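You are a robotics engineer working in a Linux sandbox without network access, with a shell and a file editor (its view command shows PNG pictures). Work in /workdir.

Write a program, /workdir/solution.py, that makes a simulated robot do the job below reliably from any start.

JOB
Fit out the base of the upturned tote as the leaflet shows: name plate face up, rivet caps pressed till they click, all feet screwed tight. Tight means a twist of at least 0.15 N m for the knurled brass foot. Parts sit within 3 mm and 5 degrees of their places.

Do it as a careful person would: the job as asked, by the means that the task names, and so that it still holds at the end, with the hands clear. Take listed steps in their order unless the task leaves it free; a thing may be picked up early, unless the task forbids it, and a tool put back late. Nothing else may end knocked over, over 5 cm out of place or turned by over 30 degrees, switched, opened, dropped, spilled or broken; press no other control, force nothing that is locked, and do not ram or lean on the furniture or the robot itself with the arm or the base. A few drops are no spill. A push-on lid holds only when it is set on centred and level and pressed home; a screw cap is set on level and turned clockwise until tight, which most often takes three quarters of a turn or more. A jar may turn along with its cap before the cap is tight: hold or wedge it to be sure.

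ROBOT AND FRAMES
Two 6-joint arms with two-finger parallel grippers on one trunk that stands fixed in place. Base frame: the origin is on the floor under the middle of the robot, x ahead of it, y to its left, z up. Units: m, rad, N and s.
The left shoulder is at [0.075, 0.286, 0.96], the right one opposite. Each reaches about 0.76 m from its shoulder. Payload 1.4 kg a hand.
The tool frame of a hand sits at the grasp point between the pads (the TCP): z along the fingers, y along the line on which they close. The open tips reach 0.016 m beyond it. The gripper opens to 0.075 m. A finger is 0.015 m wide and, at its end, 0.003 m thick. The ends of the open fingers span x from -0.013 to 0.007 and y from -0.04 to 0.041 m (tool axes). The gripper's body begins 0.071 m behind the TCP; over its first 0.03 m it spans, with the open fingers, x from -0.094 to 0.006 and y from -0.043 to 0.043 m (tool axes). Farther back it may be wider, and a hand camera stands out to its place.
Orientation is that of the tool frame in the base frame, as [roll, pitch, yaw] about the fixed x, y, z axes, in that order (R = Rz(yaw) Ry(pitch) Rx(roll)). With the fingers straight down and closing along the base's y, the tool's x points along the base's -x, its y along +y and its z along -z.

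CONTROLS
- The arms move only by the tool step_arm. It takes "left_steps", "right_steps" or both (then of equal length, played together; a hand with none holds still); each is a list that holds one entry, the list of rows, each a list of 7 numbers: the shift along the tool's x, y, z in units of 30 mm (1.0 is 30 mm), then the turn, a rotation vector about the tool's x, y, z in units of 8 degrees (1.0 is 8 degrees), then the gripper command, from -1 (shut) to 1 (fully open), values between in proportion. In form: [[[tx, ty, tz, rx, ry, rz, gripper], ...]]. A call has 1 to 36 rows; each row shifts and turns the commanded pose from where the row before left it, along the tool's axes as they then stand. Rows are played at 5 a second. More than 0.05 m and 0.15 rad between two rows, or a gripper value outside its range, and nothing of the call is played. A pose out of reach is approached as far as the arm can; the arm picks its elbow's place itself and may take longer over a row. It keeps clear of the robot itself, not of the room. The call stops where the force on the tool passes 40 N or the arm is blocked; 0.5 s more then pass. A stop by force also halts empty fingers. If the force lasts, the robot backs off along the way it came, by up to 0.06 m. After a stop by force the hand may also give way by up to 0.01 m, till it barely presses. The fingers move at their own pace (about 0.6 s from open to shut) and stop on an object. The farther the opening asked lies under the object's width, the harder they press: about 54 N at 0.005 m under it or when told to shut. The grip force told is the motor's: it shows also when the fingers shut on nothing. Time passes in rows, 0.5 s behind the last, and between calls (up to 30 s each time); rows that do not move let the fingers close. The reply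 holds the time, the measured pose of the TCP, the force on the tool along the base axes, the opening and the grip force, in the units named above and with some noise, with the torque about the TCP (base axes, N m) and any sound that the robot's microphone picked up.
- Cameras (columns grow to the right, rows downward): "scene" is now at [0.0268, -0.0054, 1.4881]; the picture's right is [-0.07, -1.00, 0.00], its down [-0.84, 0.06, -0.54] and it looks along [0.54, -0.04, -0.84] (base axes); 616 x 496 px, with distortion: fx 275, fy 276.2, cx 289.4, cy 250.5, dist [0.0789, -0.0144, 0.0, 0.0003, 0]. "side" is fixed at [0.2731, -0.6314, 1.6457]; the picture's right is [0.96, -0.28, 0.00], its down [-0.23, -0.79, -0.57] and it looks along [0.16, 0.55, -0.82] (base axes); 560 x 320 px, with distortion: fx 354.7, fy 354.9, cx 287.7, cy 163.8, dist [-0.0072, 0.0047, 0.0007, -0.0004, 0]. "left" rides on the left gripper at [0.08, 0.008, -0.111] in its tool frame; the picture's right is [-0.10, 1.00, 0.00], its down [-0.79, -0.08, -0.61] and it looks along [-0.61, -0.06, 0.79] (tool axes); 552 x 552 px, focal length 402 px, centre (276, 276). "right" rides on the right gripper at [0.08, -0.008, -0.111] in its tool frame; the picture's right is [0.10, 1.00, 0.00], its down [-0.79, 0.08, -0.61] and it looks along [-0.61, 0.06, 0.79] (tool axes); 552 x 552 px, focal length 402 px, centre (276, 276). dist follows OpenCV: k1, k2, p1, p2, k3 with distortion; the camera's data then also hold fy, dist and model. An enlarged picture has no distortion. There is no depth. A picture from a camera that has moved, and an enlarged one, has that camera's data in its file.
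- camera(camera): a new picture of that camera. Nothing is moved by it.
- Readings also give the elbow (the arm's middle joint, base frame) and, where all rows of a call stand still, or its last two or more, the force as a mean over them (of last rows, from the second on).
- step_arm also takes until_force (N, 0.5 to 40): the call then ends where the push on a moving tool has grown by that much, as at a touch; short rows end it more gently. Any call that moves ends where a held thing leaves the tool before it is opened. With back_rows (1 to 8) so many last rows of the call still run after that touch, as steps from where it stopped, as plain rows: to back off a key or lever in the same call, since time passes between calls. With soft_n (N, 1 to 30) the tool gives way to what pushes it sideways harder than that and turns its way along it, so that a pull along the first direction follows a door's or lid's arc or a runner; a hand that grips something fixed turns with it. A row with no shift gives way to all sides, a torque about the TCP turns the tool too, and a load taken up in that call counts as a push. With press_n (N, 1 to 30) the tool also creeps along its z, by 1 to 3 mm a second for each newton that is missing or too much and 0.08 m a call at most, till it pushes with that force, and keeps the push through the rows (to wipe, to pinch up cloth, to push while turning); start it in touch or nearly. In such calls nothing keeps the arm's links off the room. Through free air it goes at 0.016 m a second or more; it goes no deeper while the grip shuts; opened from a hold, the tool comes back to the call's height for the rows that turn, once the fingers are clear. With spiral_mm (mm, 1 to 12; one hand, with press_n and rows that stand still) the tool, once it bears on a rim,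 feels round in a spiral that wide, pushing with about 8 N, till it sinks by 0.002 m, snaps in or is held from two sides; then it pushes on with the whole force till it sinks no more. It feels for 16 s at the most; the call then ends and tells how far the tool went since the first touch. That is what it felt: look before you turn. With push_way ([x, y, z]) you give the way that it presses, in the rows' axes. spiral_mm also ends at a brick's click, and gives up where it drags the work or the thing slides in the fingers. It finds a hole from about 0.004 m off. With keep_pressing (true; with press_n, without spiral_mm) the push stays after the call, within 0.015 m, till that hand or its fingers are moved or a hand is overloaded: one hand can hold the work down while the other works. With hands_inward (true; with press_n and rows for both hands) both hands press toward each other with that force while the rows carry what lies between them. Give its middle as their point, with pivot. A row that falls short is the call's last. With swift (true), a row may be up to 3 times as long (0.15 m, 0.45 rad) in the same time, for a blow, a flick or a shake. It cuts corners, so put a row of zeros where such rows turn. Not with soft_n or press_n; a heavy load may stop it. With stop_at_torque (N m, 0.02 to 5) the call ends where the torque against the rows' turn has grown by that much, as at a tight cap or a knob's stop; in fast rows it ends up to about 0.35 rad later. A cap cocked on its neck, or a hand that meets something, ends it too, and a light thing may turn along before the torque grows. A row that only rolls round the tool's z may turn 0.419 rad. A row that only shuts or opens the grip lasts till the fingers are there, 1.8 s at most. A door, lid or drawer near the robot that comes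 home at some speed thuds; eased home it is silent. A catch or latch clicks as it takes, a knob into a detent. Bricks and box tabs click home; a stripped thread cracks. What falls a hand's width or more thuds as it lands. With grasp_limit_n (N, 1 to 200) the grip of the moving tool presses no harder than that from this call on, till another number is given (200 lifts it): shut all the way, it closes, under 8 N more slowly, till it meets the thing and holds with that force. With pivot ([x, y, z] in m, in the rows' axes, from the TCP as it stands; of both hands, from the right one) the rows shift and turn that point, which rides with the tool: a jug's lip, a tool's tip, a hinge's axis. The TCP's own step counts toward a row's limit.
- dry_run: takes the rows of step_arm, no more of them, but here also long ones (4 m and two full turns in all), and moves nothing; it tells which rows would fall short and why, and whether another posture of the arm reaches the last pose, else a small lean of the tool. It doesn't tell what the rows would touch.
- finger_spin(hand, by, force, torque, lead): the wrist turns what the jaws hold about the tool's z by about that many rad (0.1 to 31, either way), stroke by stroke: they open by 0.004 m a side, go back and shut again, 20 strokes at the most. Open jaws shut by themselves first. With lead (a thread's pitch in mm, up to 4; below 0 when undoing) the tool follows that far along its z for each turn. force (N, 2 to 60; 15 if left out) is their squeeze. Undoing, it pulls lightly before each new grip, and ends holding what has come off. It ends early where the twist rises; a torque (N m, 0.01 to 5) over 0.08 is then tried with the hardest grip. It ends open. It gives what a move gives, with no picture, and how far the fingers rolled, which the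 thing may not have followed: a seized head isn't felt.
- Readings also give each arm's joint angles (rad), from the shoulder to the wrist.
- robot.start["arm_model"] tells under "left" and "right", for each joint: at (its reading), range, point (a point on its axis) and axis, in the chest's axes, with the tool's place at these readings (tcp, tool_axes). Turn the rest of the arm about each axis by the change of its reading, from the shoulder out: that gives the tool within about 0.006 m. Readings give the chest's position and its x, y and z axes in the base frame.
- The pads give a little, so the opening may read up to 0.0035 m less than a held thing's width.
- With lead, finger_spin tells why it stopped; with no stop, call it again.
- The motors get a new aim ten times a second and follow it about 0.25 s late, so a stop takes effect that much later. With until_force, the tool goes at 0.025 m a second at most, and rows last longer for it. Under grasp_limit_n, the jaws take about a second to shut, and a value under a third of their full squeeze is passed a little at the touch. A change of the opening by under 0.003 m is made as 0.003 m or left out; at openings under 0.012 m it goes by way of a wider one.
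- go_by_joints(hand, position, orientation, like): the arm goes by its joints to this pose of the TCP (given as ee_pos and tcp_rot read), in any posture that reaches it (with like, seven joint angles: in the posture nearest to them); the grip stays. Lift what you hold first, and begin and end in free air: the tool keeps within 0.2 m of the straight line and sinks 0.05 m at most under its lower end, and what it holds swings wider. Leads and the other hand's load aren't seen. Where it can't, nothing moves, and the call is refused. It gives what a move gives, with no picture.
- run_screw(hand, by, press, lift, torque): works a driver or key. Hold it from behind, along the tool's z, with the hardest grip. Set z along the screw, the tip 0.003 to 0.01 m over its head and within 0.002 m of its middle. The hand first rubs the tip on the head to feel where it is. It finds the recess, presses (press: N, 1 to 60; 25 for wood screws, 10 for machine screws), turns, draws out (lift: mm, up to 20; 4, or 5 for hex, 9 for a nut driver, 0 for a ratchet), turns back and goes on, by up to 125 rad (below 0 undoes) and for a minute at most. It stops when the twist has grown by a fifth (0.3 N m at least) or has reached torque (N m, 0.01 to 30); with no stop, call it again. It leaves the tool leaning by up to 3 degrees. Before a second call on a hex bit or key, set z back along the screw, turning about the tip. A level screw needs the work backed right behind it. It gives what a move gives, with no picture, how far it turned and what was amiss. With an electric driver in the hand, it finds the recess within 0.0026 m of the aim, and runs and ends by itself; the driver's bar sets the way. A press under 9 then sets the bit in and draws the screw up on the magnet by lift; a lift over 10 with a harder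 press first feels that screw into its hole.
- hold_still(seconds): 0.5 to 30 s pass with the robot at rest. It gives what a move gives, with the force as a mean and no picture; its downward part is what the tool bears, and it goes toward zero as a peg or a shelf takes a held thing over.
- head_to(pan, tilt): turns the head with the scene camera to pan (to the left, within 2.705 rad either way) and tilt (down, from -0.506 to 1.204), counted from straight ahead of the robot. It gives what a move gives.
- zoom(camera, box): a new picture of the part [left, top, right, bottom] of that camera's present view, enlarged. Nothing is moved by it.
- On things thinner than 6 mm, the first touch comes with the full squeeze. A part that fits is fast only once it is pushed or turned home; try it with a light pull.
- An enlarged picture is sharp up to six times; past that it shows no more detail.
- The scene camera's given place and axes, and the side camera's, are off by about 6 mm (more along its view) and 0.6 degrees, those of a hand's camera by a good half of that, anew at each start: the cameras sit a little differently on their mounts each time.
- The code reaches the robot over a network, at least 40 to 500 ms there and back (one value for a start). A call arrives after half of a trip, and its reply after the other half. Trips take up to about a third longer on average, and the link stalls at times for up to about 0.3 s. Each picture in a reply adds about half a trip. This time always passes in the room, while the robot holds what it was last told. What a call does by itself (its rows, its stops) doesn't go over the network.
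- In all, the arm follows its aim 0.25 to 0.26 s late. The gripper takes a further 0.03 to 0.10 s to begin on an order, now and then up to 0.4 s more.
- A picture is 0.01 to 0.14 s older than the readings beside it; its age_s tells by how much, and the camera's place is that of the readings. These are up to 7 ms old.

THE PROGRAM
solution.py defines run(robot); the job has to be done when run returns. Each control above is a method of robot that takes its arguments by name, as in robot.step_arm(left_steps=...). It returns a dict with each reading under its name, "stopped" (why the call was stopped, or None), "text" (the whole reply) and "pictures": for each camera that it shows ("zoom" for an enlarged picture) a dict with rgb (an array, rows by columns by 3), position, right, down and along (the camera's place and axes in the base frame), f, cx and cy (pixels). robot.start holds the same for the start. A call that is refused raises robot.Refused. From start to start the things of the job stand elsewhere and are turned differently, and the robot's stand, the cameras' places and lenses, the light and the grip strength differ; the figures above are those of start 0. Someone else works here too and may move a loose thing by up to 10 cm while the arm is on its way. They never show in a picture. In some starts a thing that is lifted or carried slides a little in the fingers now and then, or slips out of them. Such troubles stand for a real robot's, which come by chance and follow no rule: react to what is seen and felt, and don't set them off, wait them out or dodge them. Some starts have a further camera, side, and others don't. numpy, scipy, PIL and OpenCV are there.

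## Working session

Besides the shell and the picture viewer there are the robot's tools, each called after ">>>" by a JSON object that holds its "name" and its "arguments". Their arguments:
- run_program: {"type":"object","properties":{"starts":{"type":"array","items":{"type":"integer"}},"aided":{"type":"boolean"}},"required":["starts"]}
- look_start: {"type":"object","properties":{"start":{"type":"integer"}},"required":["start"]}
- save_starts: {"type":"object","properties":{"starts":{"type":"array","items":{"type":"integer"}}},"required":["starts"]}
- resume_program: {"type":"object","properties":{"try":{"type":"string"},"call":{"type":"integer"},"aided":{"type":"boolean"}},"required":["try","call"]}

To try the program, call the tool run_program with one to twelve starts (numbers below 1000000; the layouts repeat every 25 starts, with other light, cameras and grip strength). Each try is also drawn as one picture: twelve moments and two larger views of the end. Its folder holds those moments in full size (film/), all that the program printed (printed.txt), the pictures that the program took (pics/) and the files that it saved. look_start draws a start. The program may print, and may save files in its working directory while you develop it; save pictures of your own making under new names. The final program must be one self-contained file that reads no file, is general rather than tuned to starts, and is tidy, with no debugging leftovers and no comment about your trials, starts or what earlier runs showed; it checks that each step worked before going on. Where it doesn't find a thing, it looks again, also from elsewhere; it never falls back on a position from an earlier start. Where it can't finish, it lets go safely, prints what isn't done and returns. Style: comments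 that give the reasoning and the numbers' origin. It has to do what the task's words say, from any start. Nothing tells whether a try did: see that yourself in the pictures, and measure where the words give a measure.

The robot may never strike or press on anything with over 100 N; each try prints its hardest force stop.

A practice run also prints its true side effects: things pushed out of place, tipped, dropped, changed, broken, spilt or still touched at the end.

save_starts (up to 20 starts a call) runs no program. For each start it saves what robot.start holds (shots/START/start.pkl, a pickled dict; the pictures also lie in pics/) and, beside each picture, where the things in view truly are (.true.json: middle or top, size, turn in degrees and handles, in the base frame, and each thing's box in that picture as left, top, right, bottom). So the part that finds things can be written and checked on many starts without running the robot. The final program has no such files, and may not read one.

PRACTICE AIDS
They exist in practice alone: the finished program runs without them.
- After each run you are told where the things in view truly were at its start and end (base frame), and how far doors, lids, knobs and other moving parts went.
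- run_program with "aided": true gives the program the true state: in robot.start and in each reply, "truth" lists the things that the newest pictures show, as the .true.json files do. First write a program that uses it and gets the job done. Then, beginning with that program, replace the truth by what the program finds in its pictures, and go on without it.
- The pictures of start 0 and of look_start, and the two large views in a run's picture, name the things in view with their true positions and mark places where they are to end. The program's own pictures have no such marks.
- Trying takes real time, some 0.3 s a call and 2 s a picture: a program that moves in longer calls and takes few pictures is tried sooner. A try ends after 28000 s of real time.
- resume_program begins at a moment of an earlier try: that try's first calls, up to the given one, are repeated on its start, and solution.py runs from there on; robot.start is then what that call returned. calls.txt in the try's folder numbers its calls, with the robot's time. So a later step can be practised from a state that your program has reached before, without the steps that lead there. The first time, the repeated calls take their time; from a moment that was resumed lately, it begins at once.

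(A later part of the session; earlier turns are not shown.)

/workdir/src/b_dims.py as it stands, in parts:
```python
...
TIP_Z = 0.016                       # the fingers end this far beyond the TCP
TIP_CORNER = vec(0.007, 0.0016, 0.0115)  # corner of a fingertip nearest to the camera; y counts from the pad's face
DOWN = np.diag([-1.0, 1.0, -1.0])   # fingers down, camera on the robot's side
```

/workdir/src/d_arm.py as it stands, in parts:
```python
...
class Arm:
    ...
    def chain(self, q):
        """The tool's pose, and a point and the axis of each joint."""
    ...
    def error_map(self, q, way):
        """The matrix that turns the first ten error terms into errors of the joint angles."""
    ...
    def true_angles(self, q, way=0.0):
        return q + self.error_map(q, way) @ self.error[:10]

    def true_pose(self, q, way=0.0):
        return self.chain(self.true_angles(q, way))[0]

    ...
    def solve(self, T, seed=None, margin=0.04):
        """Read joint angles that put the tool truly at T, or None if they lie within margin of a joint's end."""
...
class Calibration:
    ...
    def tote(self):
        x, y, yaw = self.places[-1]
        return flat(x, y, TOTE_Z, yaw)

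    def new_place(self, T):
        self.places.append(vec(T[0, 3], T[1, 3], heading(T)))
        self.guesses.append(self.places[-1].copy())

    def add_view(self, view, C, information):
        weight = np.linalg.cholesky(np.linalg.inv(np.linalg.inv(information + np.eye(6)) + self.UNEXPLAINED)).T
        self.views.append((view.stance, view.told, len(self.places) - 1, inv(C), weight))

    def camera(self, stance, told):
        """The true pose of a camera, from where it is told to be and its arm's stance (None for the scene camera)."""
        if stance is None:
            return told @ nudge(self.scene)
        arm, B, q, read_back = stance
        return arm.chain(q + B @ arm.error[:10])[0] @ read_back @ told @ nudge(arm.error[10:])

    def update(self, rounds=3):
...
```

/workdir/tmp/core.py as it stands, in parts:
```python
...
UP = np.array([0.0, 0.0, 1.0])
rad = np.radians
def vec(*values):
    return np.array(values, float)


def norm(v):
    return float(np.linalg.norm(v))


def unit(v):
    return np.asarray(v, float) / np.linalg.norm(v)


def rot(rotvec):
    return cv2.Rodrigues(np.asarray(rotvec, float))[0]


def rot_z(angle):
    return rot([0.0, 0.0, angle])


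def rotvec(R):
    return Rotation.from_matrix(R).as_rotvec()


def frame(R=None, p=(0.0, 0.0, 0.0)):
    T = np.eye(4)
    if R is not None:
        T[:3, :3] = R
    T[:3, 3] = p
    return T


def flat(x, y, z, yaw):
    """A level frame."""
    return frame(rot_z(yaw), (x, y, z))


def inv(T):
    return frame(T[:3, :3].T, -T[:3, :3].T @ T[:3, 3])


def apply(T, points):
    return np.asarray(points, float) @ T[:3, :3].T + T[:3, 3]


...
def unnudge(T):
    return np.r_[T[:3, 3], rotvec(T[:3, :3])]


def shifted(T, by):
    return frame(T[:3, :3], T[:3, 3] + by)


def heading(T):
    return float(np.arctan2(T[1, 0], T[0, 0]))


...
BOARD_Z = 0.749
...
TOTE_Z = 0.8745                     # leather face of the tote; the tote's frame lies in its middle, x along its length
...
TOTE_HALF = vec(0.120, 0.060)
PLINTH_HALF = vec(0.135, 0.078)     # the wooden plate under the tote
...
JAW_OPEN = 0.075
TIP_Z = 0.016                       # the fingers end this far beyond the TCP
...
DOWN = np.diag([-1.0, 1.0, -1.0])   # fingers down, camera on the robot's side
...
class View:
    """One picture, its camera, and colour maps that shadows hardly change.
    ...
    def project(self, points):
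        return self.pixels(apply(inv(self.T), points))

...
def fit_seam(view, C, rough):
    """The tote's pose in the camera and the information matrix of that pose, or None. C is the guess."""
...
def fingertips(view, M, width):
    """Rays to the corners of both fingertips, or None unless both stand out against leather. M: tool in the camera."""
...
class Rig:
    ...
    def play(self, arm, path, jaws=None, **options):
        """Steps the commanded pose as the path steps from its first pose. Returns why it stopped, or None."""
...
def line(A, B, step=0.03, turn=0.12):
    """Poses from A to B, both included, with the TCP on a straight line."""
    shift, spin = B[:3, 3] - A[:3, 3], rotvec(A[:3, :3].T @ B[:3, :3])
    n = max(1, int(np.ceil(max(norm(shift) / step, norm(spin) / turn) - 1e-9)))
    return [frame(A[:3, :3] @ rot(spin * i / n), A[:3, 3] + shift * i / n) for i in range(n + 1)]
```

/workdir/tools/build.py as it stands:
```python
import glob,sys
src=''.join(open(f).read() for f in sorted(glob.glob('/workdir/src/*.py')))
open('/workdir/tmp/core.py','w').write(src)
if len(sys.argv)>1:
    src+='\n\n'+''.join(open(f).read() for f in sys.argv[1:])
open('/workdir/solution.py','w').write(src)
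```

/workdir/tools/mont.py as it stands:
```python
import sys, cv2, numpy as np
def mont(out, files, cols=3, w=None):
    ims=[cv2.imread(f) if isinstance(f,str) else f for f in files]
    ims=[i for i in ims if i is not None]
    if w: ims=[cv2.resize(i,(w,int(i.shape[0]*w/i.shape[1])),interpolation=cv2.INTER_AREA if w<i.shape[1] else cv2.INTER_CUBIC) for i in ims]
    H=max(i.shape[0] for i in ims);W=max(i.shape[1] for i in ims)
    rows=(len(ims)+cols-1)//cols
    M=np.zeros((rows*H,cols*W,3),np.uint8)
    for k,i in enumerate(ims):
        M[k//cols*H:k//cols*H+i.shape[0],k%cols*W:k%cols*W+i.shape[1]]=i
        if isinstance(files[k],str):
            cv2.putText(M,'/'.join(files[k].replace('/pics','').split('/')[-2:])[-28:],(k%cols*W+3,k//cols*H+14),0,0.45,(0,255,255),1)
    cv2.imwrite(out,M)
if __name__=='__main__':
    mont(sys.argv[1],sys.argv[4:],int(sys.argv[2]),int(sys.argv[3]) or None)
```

View /workdir/tmp/a.png

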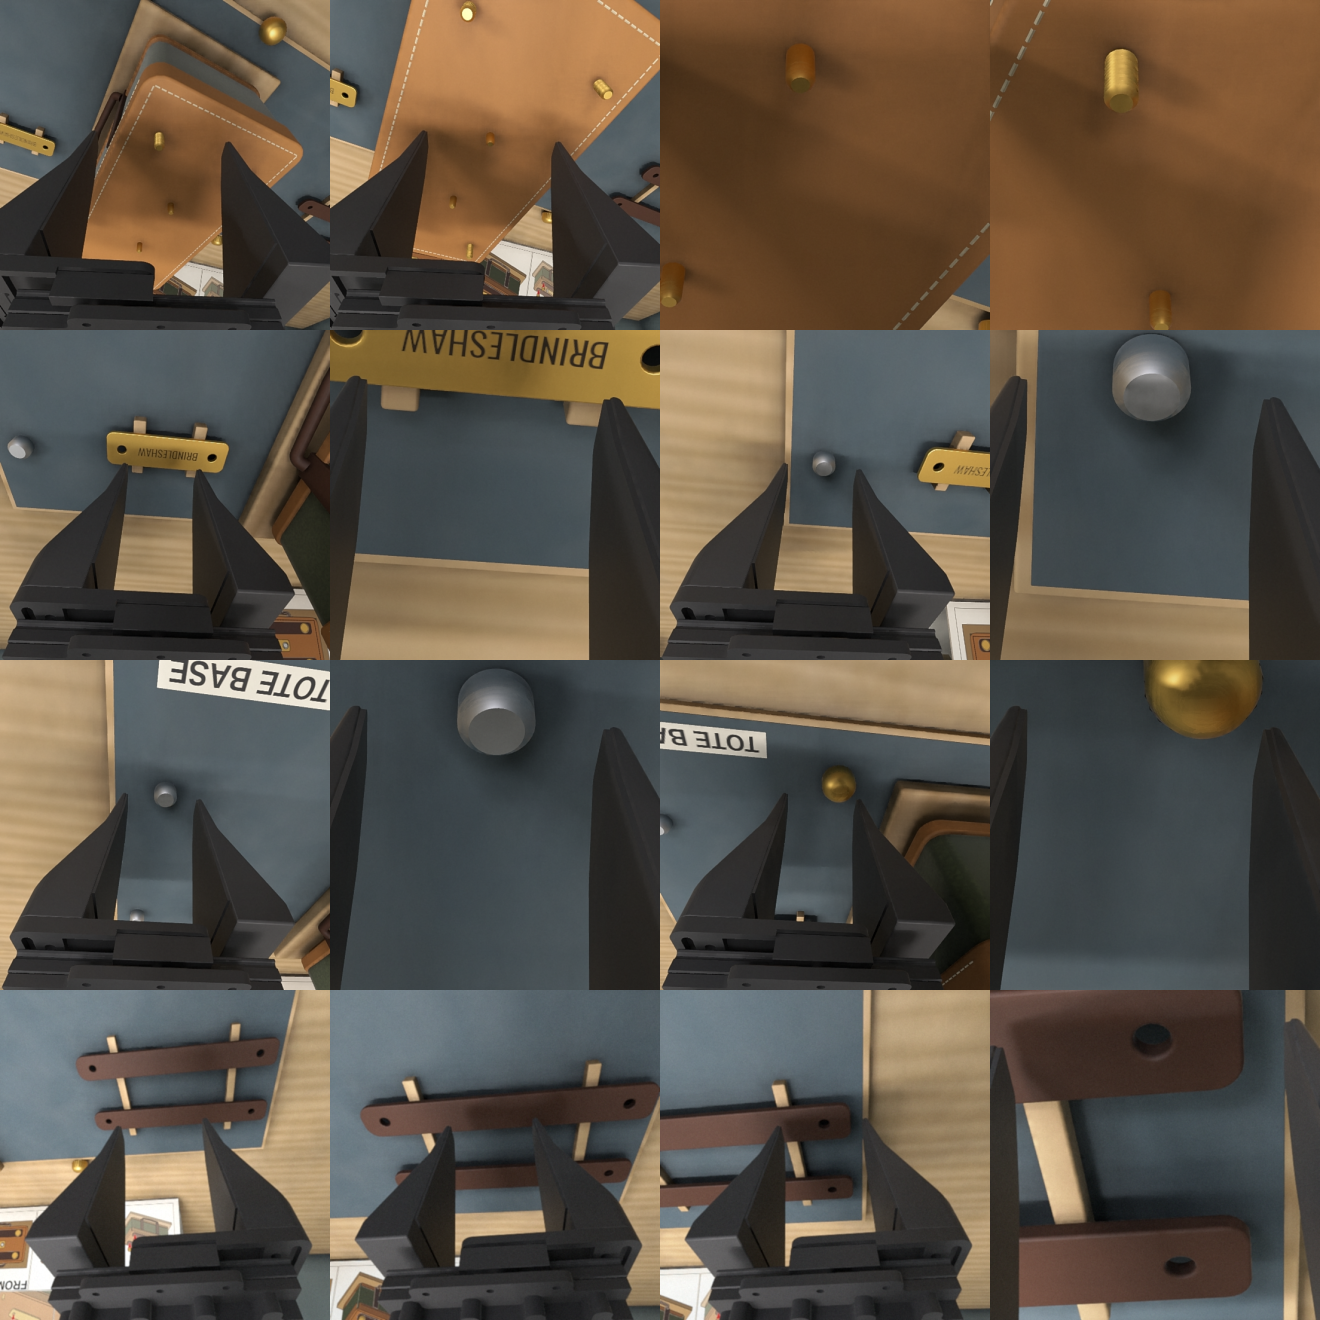

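```bash
cd /workdir; python3 - <<'E'
import pickle,sys,cv2,numpy as np
sys.path.insert(0,'tools')
from mont import mont
ims=[]
for r in ['10','6','7']:
    L=pickle.load(open(f'runs/006_start{r}/log.pkl','rb'))
    print([(i,l['tag'],l['box'] and [int(b) for b in l['box']]) for i,l in enumerate(L) if l['cam']=='scene'])
    ims+=[l['pic']['rgb'][...,::-1].copy() for l in L if l['cam']=='scene'][:4]
mont('tmp/a.png',ims[:8],4,400)
E
sed -n 1,60p runs/006_start10/solution.py
```

```text
[(2, '', None), (3, 'tote', [258, 174, 371, 264])]
[(2, '', None), (3, 'tote', [228, 187, 328, 267])]
[(2, '', None), (3, 'tote', [261, 147, 368, 233])]
import sys; sys.path.insert(0,'/workdir')
from lib import *
def run(robot):
    b=Bot(robot); D=np.radians
    t=[t for t in b.truth if 'bag' in t['name']][0]; T=A(t['centre']); T[2]=0.875; RT=Rz(D(t['yaw']))
    rng=np.random.default_rng(1)
    park={'left':A([0.2,0.33,1.0]),'right':A([0.2,-0.42,1.0])}
    for h in park: b.go(h,park[h],DOWN); b.shot(h,tag='park')
    c=b.shot('scene'); uv=c.proj(T)[0]; s=c.f*0.22
    b.shot('scene',[uv[0]-s,uv[1]-s*.8,uv[0]+s,uv[1]+s*.8],tag='tote')
    for h in ('right','left'):
        k=b.kin[h]; n=0
        while n<28:
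            look=T+RT@A([rng.uniform(-.07,.07),rng.uniform(-.02,.02),0])
            R=Rz(rng.uniform(-2.3,2.3))@rv([0,D(rng.uniform(-35,25)),0])@rv([D(rng.uniform(-12,12)),0,0])@DOWN
            al=R@A([-0.55,0,0.83]); hh=rng.uniform(0.06,0.11)
            p=look+al*hh/al[2]
            q,e=k.ik(p,R,margin=0.08)
            if e>1e-3 or abs(q[5]-b.q(h)[5])>1.6: continue
            p0,R0=b.pose(h); w=rlog(R0.T@R); qq=b.q(h); ok=True
            for f in np.linspace(0,1,8)[1:]:
                qq,e=k.ik(p0+(p-p0)*f,R0@rv(w*f),qq)
                ok&=e<1e-3
            if not ok: continue
            r=b.go(h,p,R); n+=1
            if b.extra(): b.say(h)
            b.shot(h,tag='cal')
            if n%7==0:
                for d in ([0.003,0,0],[-0.006,0,0],[0,0.004,0],[0,-0.007,0]):
                    b.shift(h,d); b.shot(h,tag='small')
        b.go(h,b.pose(h)[0]*[1,1,0]+[0,0,0.97]); b.go(h,park[h],DOWN)
    b.save()
```

View /workdir/tmp/a.png

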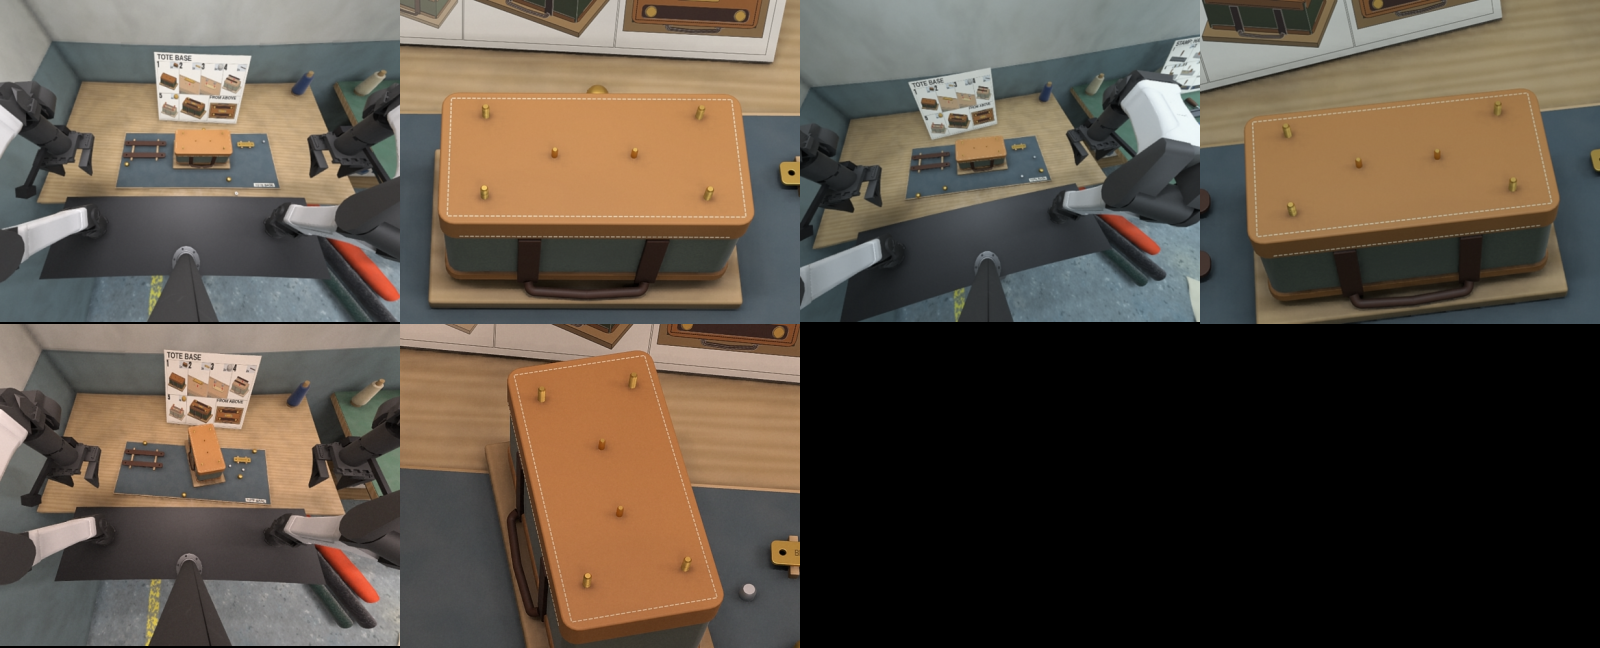

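```bash
cd /workdir; cat > src/f_move.py <<'E'


# ---------------------------------------------------------------------------------------------------------------
# Free room, and moves through it
# ---------------------------------------------------------------------------------------------------------------
class Trouble(Exception):
    """A step did not come out as it should."""


def attitude(yaw, lean=0.0, tilt=0.0):
    """A hand that points down with its camera behind it as seen along yaw. Lean turns it about the closing line, so
    that the fingers point ahead and the camera sinks; tilt lifts one finger against the other."""
    return rot_z(yaw) @ rot([tilt, 0, 0]) @ rot([0, -lean, 0]) @ DOWN


@functools.lru_cache(maxsize=None)
def hand_hull(width):
    """Balls (x, y, z, radius) on the outside of the hand, in the tool's frame."""
    balls = []
    for side in (-1, 1):
        for z in np.arange(TIP_Z, -0.05, -0.008):
            back = np.interp(z, (-0.047, -0.030, TIP_Z), (-0.085, -0.045, -0.006))
            thick = np.interp(z, (-0.040, TIP_Z), (0.035, 0.003))
            balls += [(x, side * (width / 2 + y), z, 0) for x in np.linspace(back, 0.007, 3) for y in (0, thick)]
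        rail = max(0.050, width / 2 + 0.035)
        balls += [(x, side * y, z, 0) for x in np.linspace(-0.094, 0.006, 5) for y in np.linspace(0.01, rail, 3)
                  for z in (-0.055, -0.085)]
    balls += [(-0.044, 0, z, 0.034) for z in (-0.10, -0.13)]
    balls += [(0.083, 0, -0.113, 0.023), (0.05, 0, -0.113, 0.010), (0.02, 0, -0.113, 0.010)]     # camera and its rod
    return np.array(balls)


def arm_hull(arm, q, width, load=None):
    """Balls round the hand, what it carries (balls in the tool's frame), the wrist and the forearm."""
    tool, joints, _ = arm.chain(arm.true_angles(q))
    hand = hand_hull(round(width, 3)) if load is None else np.vstack([hand_hull(round(width, 3)), load])
    links = [joints[4], joints[5]] + [joints[3] + (joints[2] - joints[3]) * t for t in np.linspace(0, 1, 5)]
    return np.vstack([np.c_[apply(tool, hand[:, :3]), hand[:, 3]], np.c_[links, [0.048] * len(links)]])


def box(T, half, low, high):
    """An upright box round the level frame T, from the height low to high, as (frame's inverse, half sizes)."""
    return inv(flat(T[0, 3], T[1, 3], (low + high) / 2, heading(T))), vec(half[0], half[1], (high - low) / 2)


def gap(balls, boxes):
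    """The least distance between balls and boxes; below zero where they overlap."""
    frames, halves = np.array([b[0] for b in boxes]), np.array([b[1] for b in boxes])
    beyond = np.abs(balls[:, :3] @ frames[:, :3, :3].transpose(0, 2, 1) + frames[:, None, :3, 3]) - halves[:, None]
    distance = np.sqrt((np.maximum(beyond, 0) ** 2).sum(2)) + np.minimum(beyond.max(2), 0)
    return float((distance - balls[:, 3]).min())


# The robot's own deck, and side walls that keep the arms over the bench.
FENCE = [box(flat(-0.06, 0, 0, 0), (0.20, 0.45), 0.5, 0.91),
         box(flat(0.4, 0.76, 0, 0), (1.0, 0.2), 0.5, 1.6), box(flat(0.4, -0.92, 0, 0), (1.0, 0.2), 0.5, 1.6)]


def raised(arm, q, height):
    """Joint angles with the TCP straight over its place at q, the hand leaning outward as far as reach demands."""
    T = arm.true_pose(q)
    if T[2, 3] >= height:
        return q
    outward = np.cross(unit((T[:3, 3] - arm.base) * (1, 1, 0)), UP)
    for lean in rad(np.arange(0, 50, 6)):
        found = arm.solve(frame(rot(outward * lean) @ T[:3, :3], (T[0, 3], T[1, 3], height)), q)
        if found is not None:
            return found
    return None


def joint_path(stations):
    """Even joint steps through the stations, small enough for one row each."""
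    path = [stations[0]]
    for a, b in zip(stations, stations[1:]):
        d = np.abs(b - a)
        n = int(np.ceil(max((d @ (0.6, 0.6, 0.45, 0.25, 0.2, 0.05)) / 0.045, (d[[0, 4, 5]].sum() + abs(sum((b - a)[1:4]))) / 0.13)))
        path += [a + (b - a) * i / n for i in range(1, n + 1)]
    return path


def plan_route(arm, goal, boxes, width, load=None):
    """The lowest joint path to the goal that keeps 25 mm clear (near its ends: as clear as they are), or None."""
    ends = [(arm.true_pose(q)[:3, 3], gap(arm_hull(arm, q, width, load), boxes)) for q in (arm.q, goal)]

    def free(q):
        tcp = arm.true_pose(q)[:3, 3]
        wanted = min([0.025] + [room - 0.003 + 0.1 * norm(tcp - end) for end, room in ends])
        return gap(arm_hull(arm, q, width, load), boxes) >= wanted

    inner = [raised(arm, q, 1.0) for q in [arm.solve(frame(attitude(heading(flat(0, 0, 0, 0))), arm.base * (0, 1, 0) + (0.3, 0, 0.95)))]]
    for height in (0.0, 0.80, 0.84, 0.92, 0.95, 0.98, 1.01, 1.05):
        over = [raised(arm, q, height) for q in (arm.q, goal)]
        if over[0] is None or over[1] is None:
            continue
        halfway = [raised(arm, q, (end[2] + height) / 2) for q, (end, _) in zip((arm.q, goal), ends)]
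        stations = [q for q in (arm.q, halfway[0], over[0], over[1], halfway[1], goal) if q is not None]
        path = joint_path(stations)
        if all(free(q) for q in path[1:-1]):
            return path
    return None
E
python3 - <<'E'
import re
s=open('/workdir/src/f_move.py').read()
s=re.sub(r"    inner = .*\n","",s)
open('/workdir/src/f_move.py','w').write(s)
E
cat > dev/common.py <<'E'
import pickle, time
np.set_printoptions(precision=4,suppress=True,linewidth=200)
class Dev(Rig):
    def __init__(s,robot):
        if 'arm_model' not in robot.start:
            print('no arm model'); st=pickle.load(open('/workdir/shots/5/start.pkl','rb')); robot.start['arm_model']=st['arm_model']
        super().__init__(robot); s.log=[]; s.truth={}; s.things=list(robot.start.get('truth') or [])
    def look(s,camera,box=None,tag=''):
        r=s.robot.camera(camera=camera) if box is None else s.robot.zoom(camera=camera,box=[int(b) for b in box])
        pic=r['pictures'][camera if box is None else 'zoom']; view=View(pic); view.stance=None
        if camera in s.arms:
            arm=s.arms[camera]
            if arm.mount is None: arm.mount=inv(arm.read)@view.told
            view.stance=(arm,arm.error_map(arm.q,arm.way),arm.q,inv(arm.chain(arm.q)[0]))
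        view.T=s.calibration.camera(view.stance,view.told)
        s.things=r.get('truth') or []
        s.log.append(dict(cam=camera,box=box,tag=tag,pic=pic,T=view.T,truth=s.things,tote=s.calibration.tote if s.calibration.places else None,
                          tool=s.arms[camera].tool if camera in s.arms else None,width=s.arms[camera].width if camera in s.arms else None))
        return view
    def find(s,name,near=None,things=None):
        L=[t for t in (things or s.things) if name in t['name']]
        if near is not None: L.sort(key=lambda t:norm(np.array(t['centre'])[:2]-near[:2]))
        return L[0] if L else None
    def say(s,arm,tag=''):
        ex=[l for l in s.reply['text'].split('\n') if not any(l.startswith(x) for x in('time','left_','right_','chest','head','left joints','right joints','stops so'))]
        T=arm.tool
        print(tag,s.reply['time'],T[:3,3],'z',T[:3,2].round(3),'yaw',round(np.degrees(np.arctan2(-T[0,1],T[1,1])),1),'F',arm.force,'T',arm.torque,'w',arm.width,arm.squeeze,ex)
    def boxes(s):
        T=s.calibration.tote
        return FENCE+[box(T,PLINTH_HALF,0.7,0.80),box(T,TOTE_HALF+(0.003,0.012),0.7,TOTE_Z+0.021),box(flat(0.5,0,0,0),(1,1),0.5,BOARD_Z)]
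    def travel(s,arm,T,load=None):
        q=arm.solve(T); assert q is not None,('no ik',T)
        path=plan_route(arm,q,s.boxes(),arm.jaw if arm.squeeze<3 else arm.width,load); assert path is not None,'no route'
        st=s.play(arm,[arm.chain(q)[0] for q in path])
        if st: s.say(arm,'TRAVEL STOPPED')
        s.settle(arm,T,0.002,2)
    def settle(s,arm,T,tol=0.0004,rounds=8,point=(0,0,0)):
        for i in range(rounds):
            now=arm.tool
            if norm(apply(now,point)-apply(T,point))<tol and norm(rotvec(now[:3,:3].T@T[:3,:3]))<0.012: return i
            s.play(arm,line(now,T,0.02))
        return -1
    def grip(s,arm,w,**k):
        s.play(arm,[np.eye(4)]*3,[w,w],**k)
    def shift(s,arm,d,step=0.02,**k):
        return s.play(arm,line(arm.tool,shifted(arm.tool,d),step),**k)
    def see_tote(s,arm,rough=False,tag='cal'):
        v=s.look(arm.hand,tag=tag); cal=s.calibration
        r=fingertips(v,inv(arm.camera_in_tool),arm.width) if arm.squeeze<3 and arm.width>0.06 else None
        if r is not None: cal.tips.append((arm,arm.width,r))
        r=fit_seam(v,inv(v.T)@cal.tote,rough)
        if r is None: print('no seam'); return v
        cal.add_view(v,*r[:2]); cal.update(); v.T=cal.camera(v.stance,v.told); v.C=r[0]
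        return v
    def park(s,arm):
        s.travel(arm,frame(DOWN,(0.2,0.33,1.0) if arm.hand=='left' else (0.2,-0.42,1.0)))
    def calibrate(s,arm,n=6):
        T=s.calibration.tote; cands=[]
        for yaw in rad(np.arange(-150,151,15)):
            for lean in rad([-25,-10,5,20]):
                for h in (0.06,0.10):
                    R=attitude(yaw,lean); al=R@vec(-0.55,0,0.83)
                    P=frame(R,T[:3,3]+al*h/al[2]); q=arm.solve(P,margin=0.1)
                    if q is not None and gap(arm_hull(arm,q,JAW_OPEN),s.boxes())>0.02: cands.append((q,P))
        Q=np.array([c[0] for c in cands]); pick=[int(np.argmin(np.abs(Q-arm.q).sum(1)))]
        while len(pick)<n: pick.append(int(np.argmax(np.min([np.linalg.norm((Q-Q[i])*(2,1,1,1,1.5,0.7),axis=1) for i in pick],0))))
        pick=pick[:1]+sorted(pick[1:],key=lambda i:Q[i,5])
        for k,i in enumerate(pick):
            s.travel(arm,cands[i][1]); s.see_tote(arm,k<4)
        print(arm.hand,len(cands),np.degrees(arm.error[:10]).round(2),(arm.error[10:13]*1000).round(1),np.degrees(arm.error[13:]).round(2),'place',s.calibration.places[-1],len(s.calibration.tips))
    def startup(s,hands):
        t=s.find('bag'); s.calibration.new_place(flat(*t['centre'][:2],TOTE_Z,rad(t['yaw'])))
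        for a in s.arms.values(): s.park(a)
        v=s.look('scene'); s.all=s.things
        uv=v.project(s.calibration.tote[:3,3]); k=v.f*0.22
        v=s.look('scene',[uv[0]-k,uv[1]-k*.8,uv[0]+k,uv[1]+k*.8]); r=fit_seam(v,inv(v.T)@s.calibration.tote,True)
        s.calibration.add_view(v,*r[:2]); s.calibration.update()
        for h in hands:
            s.calibrate(s.arms[h])
            if h!=hands[-1]: s.park(s.arms[h])
        s.off=s.calibration.tote@inv(flat(*t['centre'][:2],TOTE_Z,rad(t['yaw'])))
        print('off',unnudge(s.off))
    def save(s):
        pickle.dump(s.log,open('log.pkl','wb'))
        pickle.dump((s.arms,s.calibration,s.off,s.all),open('state.pkl','wb')) if False else None
        pickle.dump(dict(err={h:a.error for h,a in s.arms.items()},mount={h:a.mount for h,a in s.arms.items()},scene=s.calibration.scene,places=s.calibration.places,off=s.off,all=s.all),open('state.pkl','wb'))
    def restore(s,run):
        d=pickle.load(open(f'/workdir/runs/{run}/state.pkl','rb')); c=s.calibration
        for h,a in s.arms.items(): a.error=d['err'][h]; a.mount=d['mount'][h]
        c.scene=d['scene']; c.places=d['places']; c.guesses=[p.copy() for p in c.places]; s.off=d['off']; s.all=d['all']
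E
cat > dev/t1.py <<'E'
def run(robot):
    s=Dev(robot); a=s.arms['right']
    try:
        s.startup(['right'])
        # fingertip height by touch on the tote, and settling
        T=s.calibration.tote; p=apply(T,(0.06,0,0.03)); az=np.arctan2(*(p-a.base)[1::-1])
        s.grip(a,0.02)
        for lean in (0,25,-20):
            P=frame(attitude(az,rad(lean)),p); s.travel(a,P); print('settle',s.settle(a,P)); s.see_tote(a)
            s.shift(a,(0,0,-0.03),0.003,until_force=4); s.say(a,'touch')
            s.shift(a,(0,0,-0.003)); s.say(a,'more')
            s.shift(a,(0,0,0.03))
        rng=np.random.default_rng(0); P=frame(attitude(az),p); s.travel(a,P)
        for k in range(8):
            Q=shifted(P,rng.normal(size=3)*0.002); E=[]
            for i in range(7):
                s.play(a,line(a.tool,Q)); E.append(norm(a.tool[:3,3]-Q[:3,3])*1000)
            print(np.round(E,2))
        s.grip(a,0.04)
        t=s.find('foot',vec(0.27,-0.287),s.all); p=apply(s.off,t['centre']); az=np.arctan2(*(p-a.base)[1::-1])
        P=frame(attitude(az),(p[0],p[1],BOARD_Z+0.05)); s.travel(a,P); s.settle(a,P); v=s.look('right',tag='foot')
        print('foot px',v.project(p))
        s.look('right',[196,130,356,290],tag='foot')
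    finally: s.save()
E
python3 tools/build.py dev/common.py dev/t1.py
```

```text
(no output)
```

>>> {"name": "run_program", "arguments": {"starts": [5], "aided": true}}

```text
start 5: the program crashed; ended at 76 s after 48 calls; force stops 0; side effects: none; picture: runs/010_start5/film.png
truly, at the start (base frame, m): upturned tote bag middle [0.404, -0.175, 0.818], turned 178.0 degrees; leather runner middle [0.407, 0.172, 0.759], turned -91.0 degrees; leather runner middle [0.473, 0.171, 0.759], turned -91.0 degrees; brass name plate middle [0.458, -0.329, 0.758], turned -91.0 degrees; rivet cap middle [0.314, -0.414, 0.754], turned -35.0 degrees; rivet cap middle [0.464, -0.429, 0.754], turned 8.0 degrees; knurled brass foot middle [0.304, 0.047, 0.757], turned 173.0 degrees; knurled brass foot middle [0.553, 0.015, 0.752], turned 167.0 degrees; knurled brass foot middle [0.24, -0.13, 0.757], turned 177.0 degrees; knurled brass foot middle [0.27, -0.287, 0.757], turned -133.0 degrees; tote job board middle [0.389, -0.082, 0.748], turned -91.0 degrees
truly, at the end (base frame, m): upturned tote bag middle [0.404, -0.175, 0.818], turned 178.0 degrees; leather runner middle [0.407, 0.172, 0.759], turned -91.0 degrees; leather runner middle [0.473, 0.171, 0.759], turned -91.0 degrees; brass name plate middle [0.458, -0.329, 0.758], turned -91.0 degrees; rivet cap middle [0.314, -0.414, 0.754], turned -35.0 degrees; rivet cap middle [0.464, -0.429, 0.754], turned 8.0 degrees; knurled brass foot middle [0.304, 0.047, 0.757], turned 173.0 degrees; knurled brass foot middle [0.553, 0.015, 0.752], turned 167.0 degrees; knurled brass foot middle [0.24, -0.13, 0.757], turned 177.0 degrees; knurled brass foot middle [0.27, -0.287, 0.757], turned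 -133.0 degrees; tote job board middle [0.389, -0.082, 0.748], turned -91.0 degrees; tote leaflet middle [0.747, -0.055, 0.873], turned -90.0 degrees
right 81 [-0.02  0.17 -0.6  -2.31 -1.12 -0.05  0.02  0.04  0.63 -0.11] [ 1.4 -0.2  3.1] [0.32 0.3  0.15] place [ 0.4159 -0.1693  3.1161] 4
off [0.0103 0.0019 0.     0.     0.     0.0094]
settle -1
touch 59.6 [ 0.3544 -0.1683  0.889 ] z [ 0.003  0.    -1.   ] yaw 24.1 F [-2.  -0.7 -0.3] T [ 0.03  0.06 -0.04] w 0.0197 0.0 ["stopped in row 9 (right hand): the force on the tool changed by as much as was asked; the commanded pose now lies on the row's line, as far along as the tool got"]
more 60.4 [ 0.3554 -0.1678  0.888 ] z [ 0.007  0.002 -1.   ] yaw 24.0 F [2.9 1.9 4.2] T [-0.04  0.08 -0.06] w 0.0197 0.0 []
settle -1
touch 74.0 [ 0.3569 -0.1669  0.8903] z [ 0.394  0.175 -0.902] yaw 24.2 F [ 0.   0.1 -0.6] T [ 0.   -0.01  0.01] w 0.0197 0.3 ["stopped in row 8 (right hand): the force on the tool changed by as much as was asked; the commanded pose now lies on the row's line, as far along as the tool got"]
more 74.8 [ 0.3569 -0.167   0.8902] z [ 0.394  0.175 -0.902] yaw 24.2 F [-0.2 -0.4  2.2] T [0.06 0.04 0.04] w 0.0197 0.1 []
Traceback (most recent call last):
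  File "solution.py", line 704, in run
    P=frame(attitude(az,rad(lean)),p); s.travel(a,P); print('settle',s.settle(a,P)); s.see_tote(a)
                                       ~~~~~~~~^^^^^
  File "solution.py", line 637, in travel
    q=arm.solve(T); assert q is not None,('no ik',T)
                           ^^^^^^^^^^^^^
AssertionError: ('no ik', array([[-0.858 , -0.4079, -0.3123,  0.3559],
       [-0.3833,  0.913 , -0.1395, -0.1677],
       [ 0.342 ,  0.    , -0.9397,  0.9045],
       [ 0.    ,  0.    ,  0.    ,  1.    ]]))
```

```bash
cd /workdir; sed -i 's/vec(0.007, 0.0016, 0.0115)/vec(0.007, 0.0016, 0.0135)/' src/b_dims.py
cat > dev/t1.py <<'E'
def run(robot):
    s=Dev(robot); a=s.arms['right']
    try:
        s.startup(['left','right'])
        T=s.calibration.tote; p=apply(T,(0.06,0,0.03)); az=np.arctan2(*(p-a.base)[1::-1])
        s.grip(a,0.02)
        for lean in (0,):
            P=frame(attitude(az,rad(lean)),p); s.travel(a,P); s.see_tote(a)
            s.shift(a,(0,0,-0.03),0.003,until_force=4); s.say(a,'touch')
            s.shift(a,(0,0,-0.003)); s.say(a,'more')
            s.shift(a,(0,0,0.03))
        rng=np.random.default_rng(0); P=frame(attitude(az),p); s.travel(a,P)
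        for gain,grot,pad in ((1,1,0),(1,0,0),(0.6,0.3,0),(1,0.5,3)):
          print(gain,grot,pad)
          for k in range(4):
            Q=shifted(P,rng.normal(size=3)*0.002); E=[]
            for i in range(8):
                now=a.tool; G=frame(now[:3,:3]@rot(rotvec(now[:3,:3].T@Q[:3,:3])*(grot if i else 1)),now[:3,3]+(Q[:3,3]-now[:3,3])*(gain if i else 1))
                s.play(a,[now]+[G]*(1+pad)); E.append((norm(a.tool[:2,3]-Q[:2,3])*1000,(a.tool[2,3]-Q[2,3])*1000,norm(rotvec(a.tool[:3,:3].T@Q[:3,:3]))*1000))
            print(' | '.join('%.2f %5.2f %2.0f'%e for e in E))
        s.grip(a,0.04)
        t=s.find('foot',vec(0.27,-0.287),s.all); p=apply(s.off,t['centre']); az=np.arctan2(*(p-a.base)[1::-1])
        P=frame(attitude(az),(p[0],p[1],BOARD_Z+0.04)); s.travel(a,P); s.settle(a,P); v=s.look('right',tag='foot')
        uv=v.project(p); print('foot px',uv)
        v=s.look('right',[uv[0]-60,uv[1]-60,uv[0]+60,uv[1]+60],tag='foot'); print(v.project(p))
    finally: s.save()
E
python3 tools/build.py dev/common.py dev/t1.py
```

```text
(no output)
```

>>> {"name": "run_program", "arguments": {"starts": [5], "aided": true}}

```text
start 5: the program crashed; ended at 38 s after 24 calls; force stops 0; side effects: none; picture: runs/011_start5/film.png
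truly, at the start (base frame, m): upturned tote bag middle [0.404, -0.175, 0.818], turned 178.0 degrees; leather runner middle [0.407, 0.172, 0.759], turned -91.0 degrees; leather runner middle [0.473, 0.171, 0.759], turned -91.0 degrees; brass name plate middle [0.458, -0.329, 0.758], turned -91.0 degrees; rivet cap middle [0.314, -0.414, 0.754], turned -35.0 degrees; rivet cap middle [0.464, -0.429, 0.754], turned 8.0 degrees; knurled brass foot middle [0.304, 0.047, 0.757], turned 173.0 degrees; knurled brass foot middle [0.553, 0.015, 0.752], turned 167.0 degrees; knurled brass foot middle [0.24, -0.13, 0.757], turned 177.0 degrees; knurled brass foot middle [0.27, -0.287, 0.757], turned -133.0 degrees; tote job board middle [0.389, -0.082, 0.748], turned -91.0 degrees
truly, at the end (base frame, m): upturned tote bag middle [0.404, -0.175, 0.818], turned 178.0 degrees; leather runner middle [0.407, 0.172, 0.759], turned -91.0 degrees; leather runner middle [0.473, 0.171, 0.759], turned -91.0 degrees; brass name plate middle [0.458, -0.329, 0.758], turned -91.0 degrees; rivet cap middle [0.314, -0.414, 0.754], turned -35.0 degrees; rivet cap middle [0.464, -0.429, 0.754], turned 8.0 degrees; knurled brass foot middle [0.304, 0.047, 0.757], turned 173.0 degrees; knurled brass foot middle [0.553, 0.015, 0.752], turned 167.0 degrees; knurled brass foot middle [0.24, -0.13, 0.757], turned 177.0 degrees; knurled brass foot middle [0.27, -0.287, 0.757], turned -133.0 degrees; tote job board middle [0.389, -0.082, 0.748], turned -91.0 degrees
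left 9 [-0.05  0.11 -1.86 -3.74 -1.32 -2.19  0.06  0.15  0.31 -0.05] [ 0.7  3.6 -2.6] [0.15 0.32 0.29] place [ 0.4201 -0.1785  3.0997] 3
Traceback (most recent call last):
  File "solution.py", line 699, in run
    s.startup(['left','right'])
    ~~~~~~~~~^^^^^^^^^^^^^^^^^^
  File "solution.py", line 685, in startup
    if h!=hands[-1]: s.park(s.arms[h])
                     ~~~~~~^^^^^^^^^^^
  File "solution.py", line 661, in park
    s.travel(arm,frame(DOWN,(0.2,0.33,1.0) if arm.hand=='left' else (0.2,-0.42,1.0)))
    ~~~~~~~~^^^^^^^^^^^^^^^^^^^^^^^^^^^^^^^^^^^^^^^^^^^^^^^^^^^^^^^^^^^^^^^^^^^^^^^^^
  File "solution.py", line 637, in travel
    q=arm.solve(T); assert q is not None,('no ik',T)
                           ^^^^^^^^^^^^^
AssertionError: ('no ik', array([[-1.  ,  0.  ,  0.  ,  0.2 ],
       [ 0.  ,  1.  ,  0.  ,  0.33],
       [ 0.  ,  0.  , -1.  ,  1.  ],
       [ 0.  ,  0.  ,  0.  ,  1.  ]]))

During handling of the above exception, another exception occurred:

Traceback (most recent call last):
  File "solution.py", line 721, in run
    finally: s.save()
             ~~~~~~^^
  File "solution.py", line 691, in save
    pickle.dump(dict(err={h:a.error for h,a in s.arms.items()},mount={h:a.mount for h,a in s.arms.items()},scene=s.calibration.scene,places=s.calibration.places,off=s.off,all=s.all),open('state.pkl','wb'))
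                                                                                                                                                                     ^^^^^
AttributeError: 'Dev' object has no attribute 'off'
```

```bash
cd /workdir; python3 - <<'E'
s=open('dev/common.py').read()
s=s.replace("s.travel(arm,frame(DOWN,(0.2,0.33,1.0) if arm.hand=='left' else (0.2,-0.42,1.0)))","s.travel(arm,None,q=vec(0.2 if arm.hand=='left' else -0.6,-0.25,1.93,1.46,1.57,0.2 if arm.hand=='left' else -0.6))")
s=s.replace("def travel(s,arm,T,load=None):\n        q=arm.solve(T);","def travel(s,arm,T,load=None,q=None):\n        q=arm.solve(T) if q is None else q;")
s=s.replace("        s.settle(arm,T,0.002,2)","        if T is not None: s.settle(arm,T,0.002,2)")
s=s.replace("s.log=[]; s.truth={};","s.log=[]; s.truth={}; s.off=s.all=None;")
s=s.replace("s.calibration.add_view(v,*r[:2]); s.calibration.update()\n        for h","s.calibration.add_view(v,*r[:2]); s.calibration.update(); print('scene only',s.calibration.places[-1],t['centre'])\n        for h")
open('dev/common.py','w').write(s)
E
python3 tools/build.py dev/common.py dev/t1.py
```

```text
(no output)
```

>>> {"name": "run_program", "arguments": {"starts": [5], "aided": true}}

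```text
start 5: the program ran to its end; ended at 228 s after 194 calls; force stops 0; side effects: none; picture: runs/012_start5/film.png
truly, at the start (base frame, m): upturned tote bag middle [0.404, -0.175, 0.818], turned 178.0 degrees; leather runner middle [0.407, 0.172, 0.759], turned -91.0 degrees; leather runner middle [0.473, 0.171, 0.759], turned -91.0 degrees; brass name plate middle [0.458, -0.329, 0.758], turned -91.0 degrees; rivet cap middle [0.314, -0.414, 0.754], turned -35.0 degrees; rivet cap middle [0.464, -0.429, 0.754], turned 8.0 degrees; knurled brass foot middle [0.304, 0.047, 0.757], turned 173.0 degrees; knurled brass foot middle [0.553, 0.015, 0.752], turned 167.0 degrees; knurled brass foot middle [0.24, -0.13, 0.757], turned 177.0 degrees; knurled brass foot middle [0.27, -0.287, 0.757], turned -133.0 degrees; tote job board middle [0.389, -0.082, 0.748], turned -91.0 degrees
truly, at the end (base frame, m): upturned tote bag middle [0.404, -0.175, 0.818], turned 178.0 degrees; leather runner middle [0.407, 0.172, 0.759], turned -91.0 degrees; leather runner middle [0.473, 0.171, 0.759], turned -91.0 degrees; brass name plate middle [0.458, -0.329, 0.758], turned -91.0 degrees; rivet cap middle [0.314, -0.414, 0.754], turned -35.0 degrees; rivet cap middle [0.464, -0.429, 0.754], turned 8.0 degrees; knurled brass foot middle [0.304, 0.047, 0.757], turned 173.0 degrees; knurled brass foot middle [0.553, 0.015, 0.752], turned 167.0 degrees; knurled brass foot middle [0.24, -0.13, 0.757], turned 177.0 degrees; knurled brass foot middle [0.27, -0.287, 0.757], turned -133.0 degrees; tote job board middle [0.389, -0.082, 0.748], turned -91.0 degrees
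8 [ 0.3606 -0.1741  0.8901] z [-0.001  0.008 -1.   ] yaw 22.3 F [-0.2 -0.1 -0.3] T [ 0.02  0.   -0.02] w 0.0197 0.0 ["stopped in row 8 (right hand): the force on the tool changed by as much as was asked; the commanded pose now lies on the row's line, as far along as the tool got"]
more 90.6 [ 0.3611 -0.1746  0.89  ] z [ 0.002  0.005 -1.   ] yaw 22.4 F [2.6 1.  2.3] T [ 0.04  0.   -0.03] w 0.0197 0.1 []
1 1 0
1.47 -2.22 10 | 0.52 -2.76  7 | 0.51  0.41  2 | 0.43  0.51  2 | 0.90  1.09  5 | 0.30  0.18  5 | 1.24  0.37  8 | 0.15  0.04  3
0.78  0.50  2 | 0.82  0.00  2 | 0.56  0.09  2 | 0.30 -0.33  4 | 1.34 -0.86  6 | 0.50 -0.44  4 | 0.45 -0.44  6 | 0.56  0.31  4
1.28  1.22  3 | 1.67  0.91  4 | 0.76 -0.47  4 | 0.45 -0.54  3 | 0.45 -0.54  3 | 1.05 -0.51  2 | 0.76 -0.42  1 | 0.84 -0.52  2
1.89  0.46  2 | 1.16 -0.15  3 | 1.29 -0.27  5 | 0.37  1.09  2 | 1.01  2.11  4 | 0.49 -0.22  3 | 0.09 -0.01  4 | 0.58 -0.15  3
1 0 0
1.77  0.24  4 | 1.64 -2.23  5 | 0.27 -0.61  3 | 0.24 -0.09  3 | 0.27 -0.18  2 | 0.14 -0.10  2 | 0.36  0.32  2 | 0.43  0.32  2
1.96  0.58  3 | 0.77  0.88  3 | 0.28  0.37  3 | 0.32 -0.67  2 | 0.32 -0.77  2 | 0.84 -0.18  2 | 0.66 -0.09  4 | 0.66 -0.09  2
0.80  0.97  3 | 0.79  0.69  2 | 0.70 -0.06  2 | 0.68 -0.05  2 | 0.81  0.26  2 | 0.62  0.16  0 | 0.46  0.07  0 | 0.68 -0.65  1
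1.31 -1.46  3 | 0.58  1.10  3 | 0.70  1.11  3 | 0.71  1.01  3 | 0.27 -0.92  1 | 0.62 -1.03  2 | 0.79 -0.94  3 | 0.41 -0.23  2
0.6 0.3 0
1.07  1.97  2 | 1.09  1.66  2 | 0.97  0.67  2 | 0.76 -0.90  3 | 0.35 -1.94  1 | 0.21 -1.76  1 | 0.10 -1.86  1 | 0.56 -0.65  2
2.41  1.24  5 | 0.29  1.00  2 | 0.24  0.91  2 | 0.20  1.01  1 | 1.76 -0.13  2 | 1.56 -0.22  2 | 0.18  0.71  2 | 0.29  0.63  4
0.33  0.22  4 | 0.24  0.33  4 | 0.24  0.33  4 | 0.34  0.23  3 | 0.34  0.23  3 | 0.81 -0.13  2 | 0.81 -0.13  2 | 0.76 -0.13  3
1.25 -0.78  5 | 0.09 -0.65  3 | 0.86  0.15  2 | 0.76  0.06  3 | 0.76  0.06  3 | 0.88 -0.14  4 | 0.76 -0.25  4 | 0.34 -0.15  3
1 0.5 3
0.74 -0.89  3 | 0.65  0.60  5 | 0.77  0.59  4 | 0.69  0.39  4 | 0.41 -0.13  4 | 0.31 -0.13  4 | 0.88 -0.02  3 | 1.10 -0.01  4
2.00 -0.10  3 | 0.99  0.50  5 | 0.89  0.41  5 | 0.88 -0.95  3 | 1.21 -0.57  4 | 1.07  1.25  3 | 1.37  0.66  2 | 0.32 -0.26  3
1.11 -0.04  6 | 0.86 -0.12  5 | 0.63 -0.04  6 | 0.49 -0.39  4 | 0.28 -0.40  4 | 0.68 -0.25  2 | 0.68 -0.25  2 | 0.54  0.44  2
2.65 -2.17  5 | 0.41  0.98  3 | 1.65  0.61  1 | 1.60  0.62  2 | 1.39  0.63  4 | 0.79  0.64  4 | 1.20 -0.29  2 | 1.48 -0.30  5
foot px [268.081  220.1193]
[271.9732 276.1303]
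```

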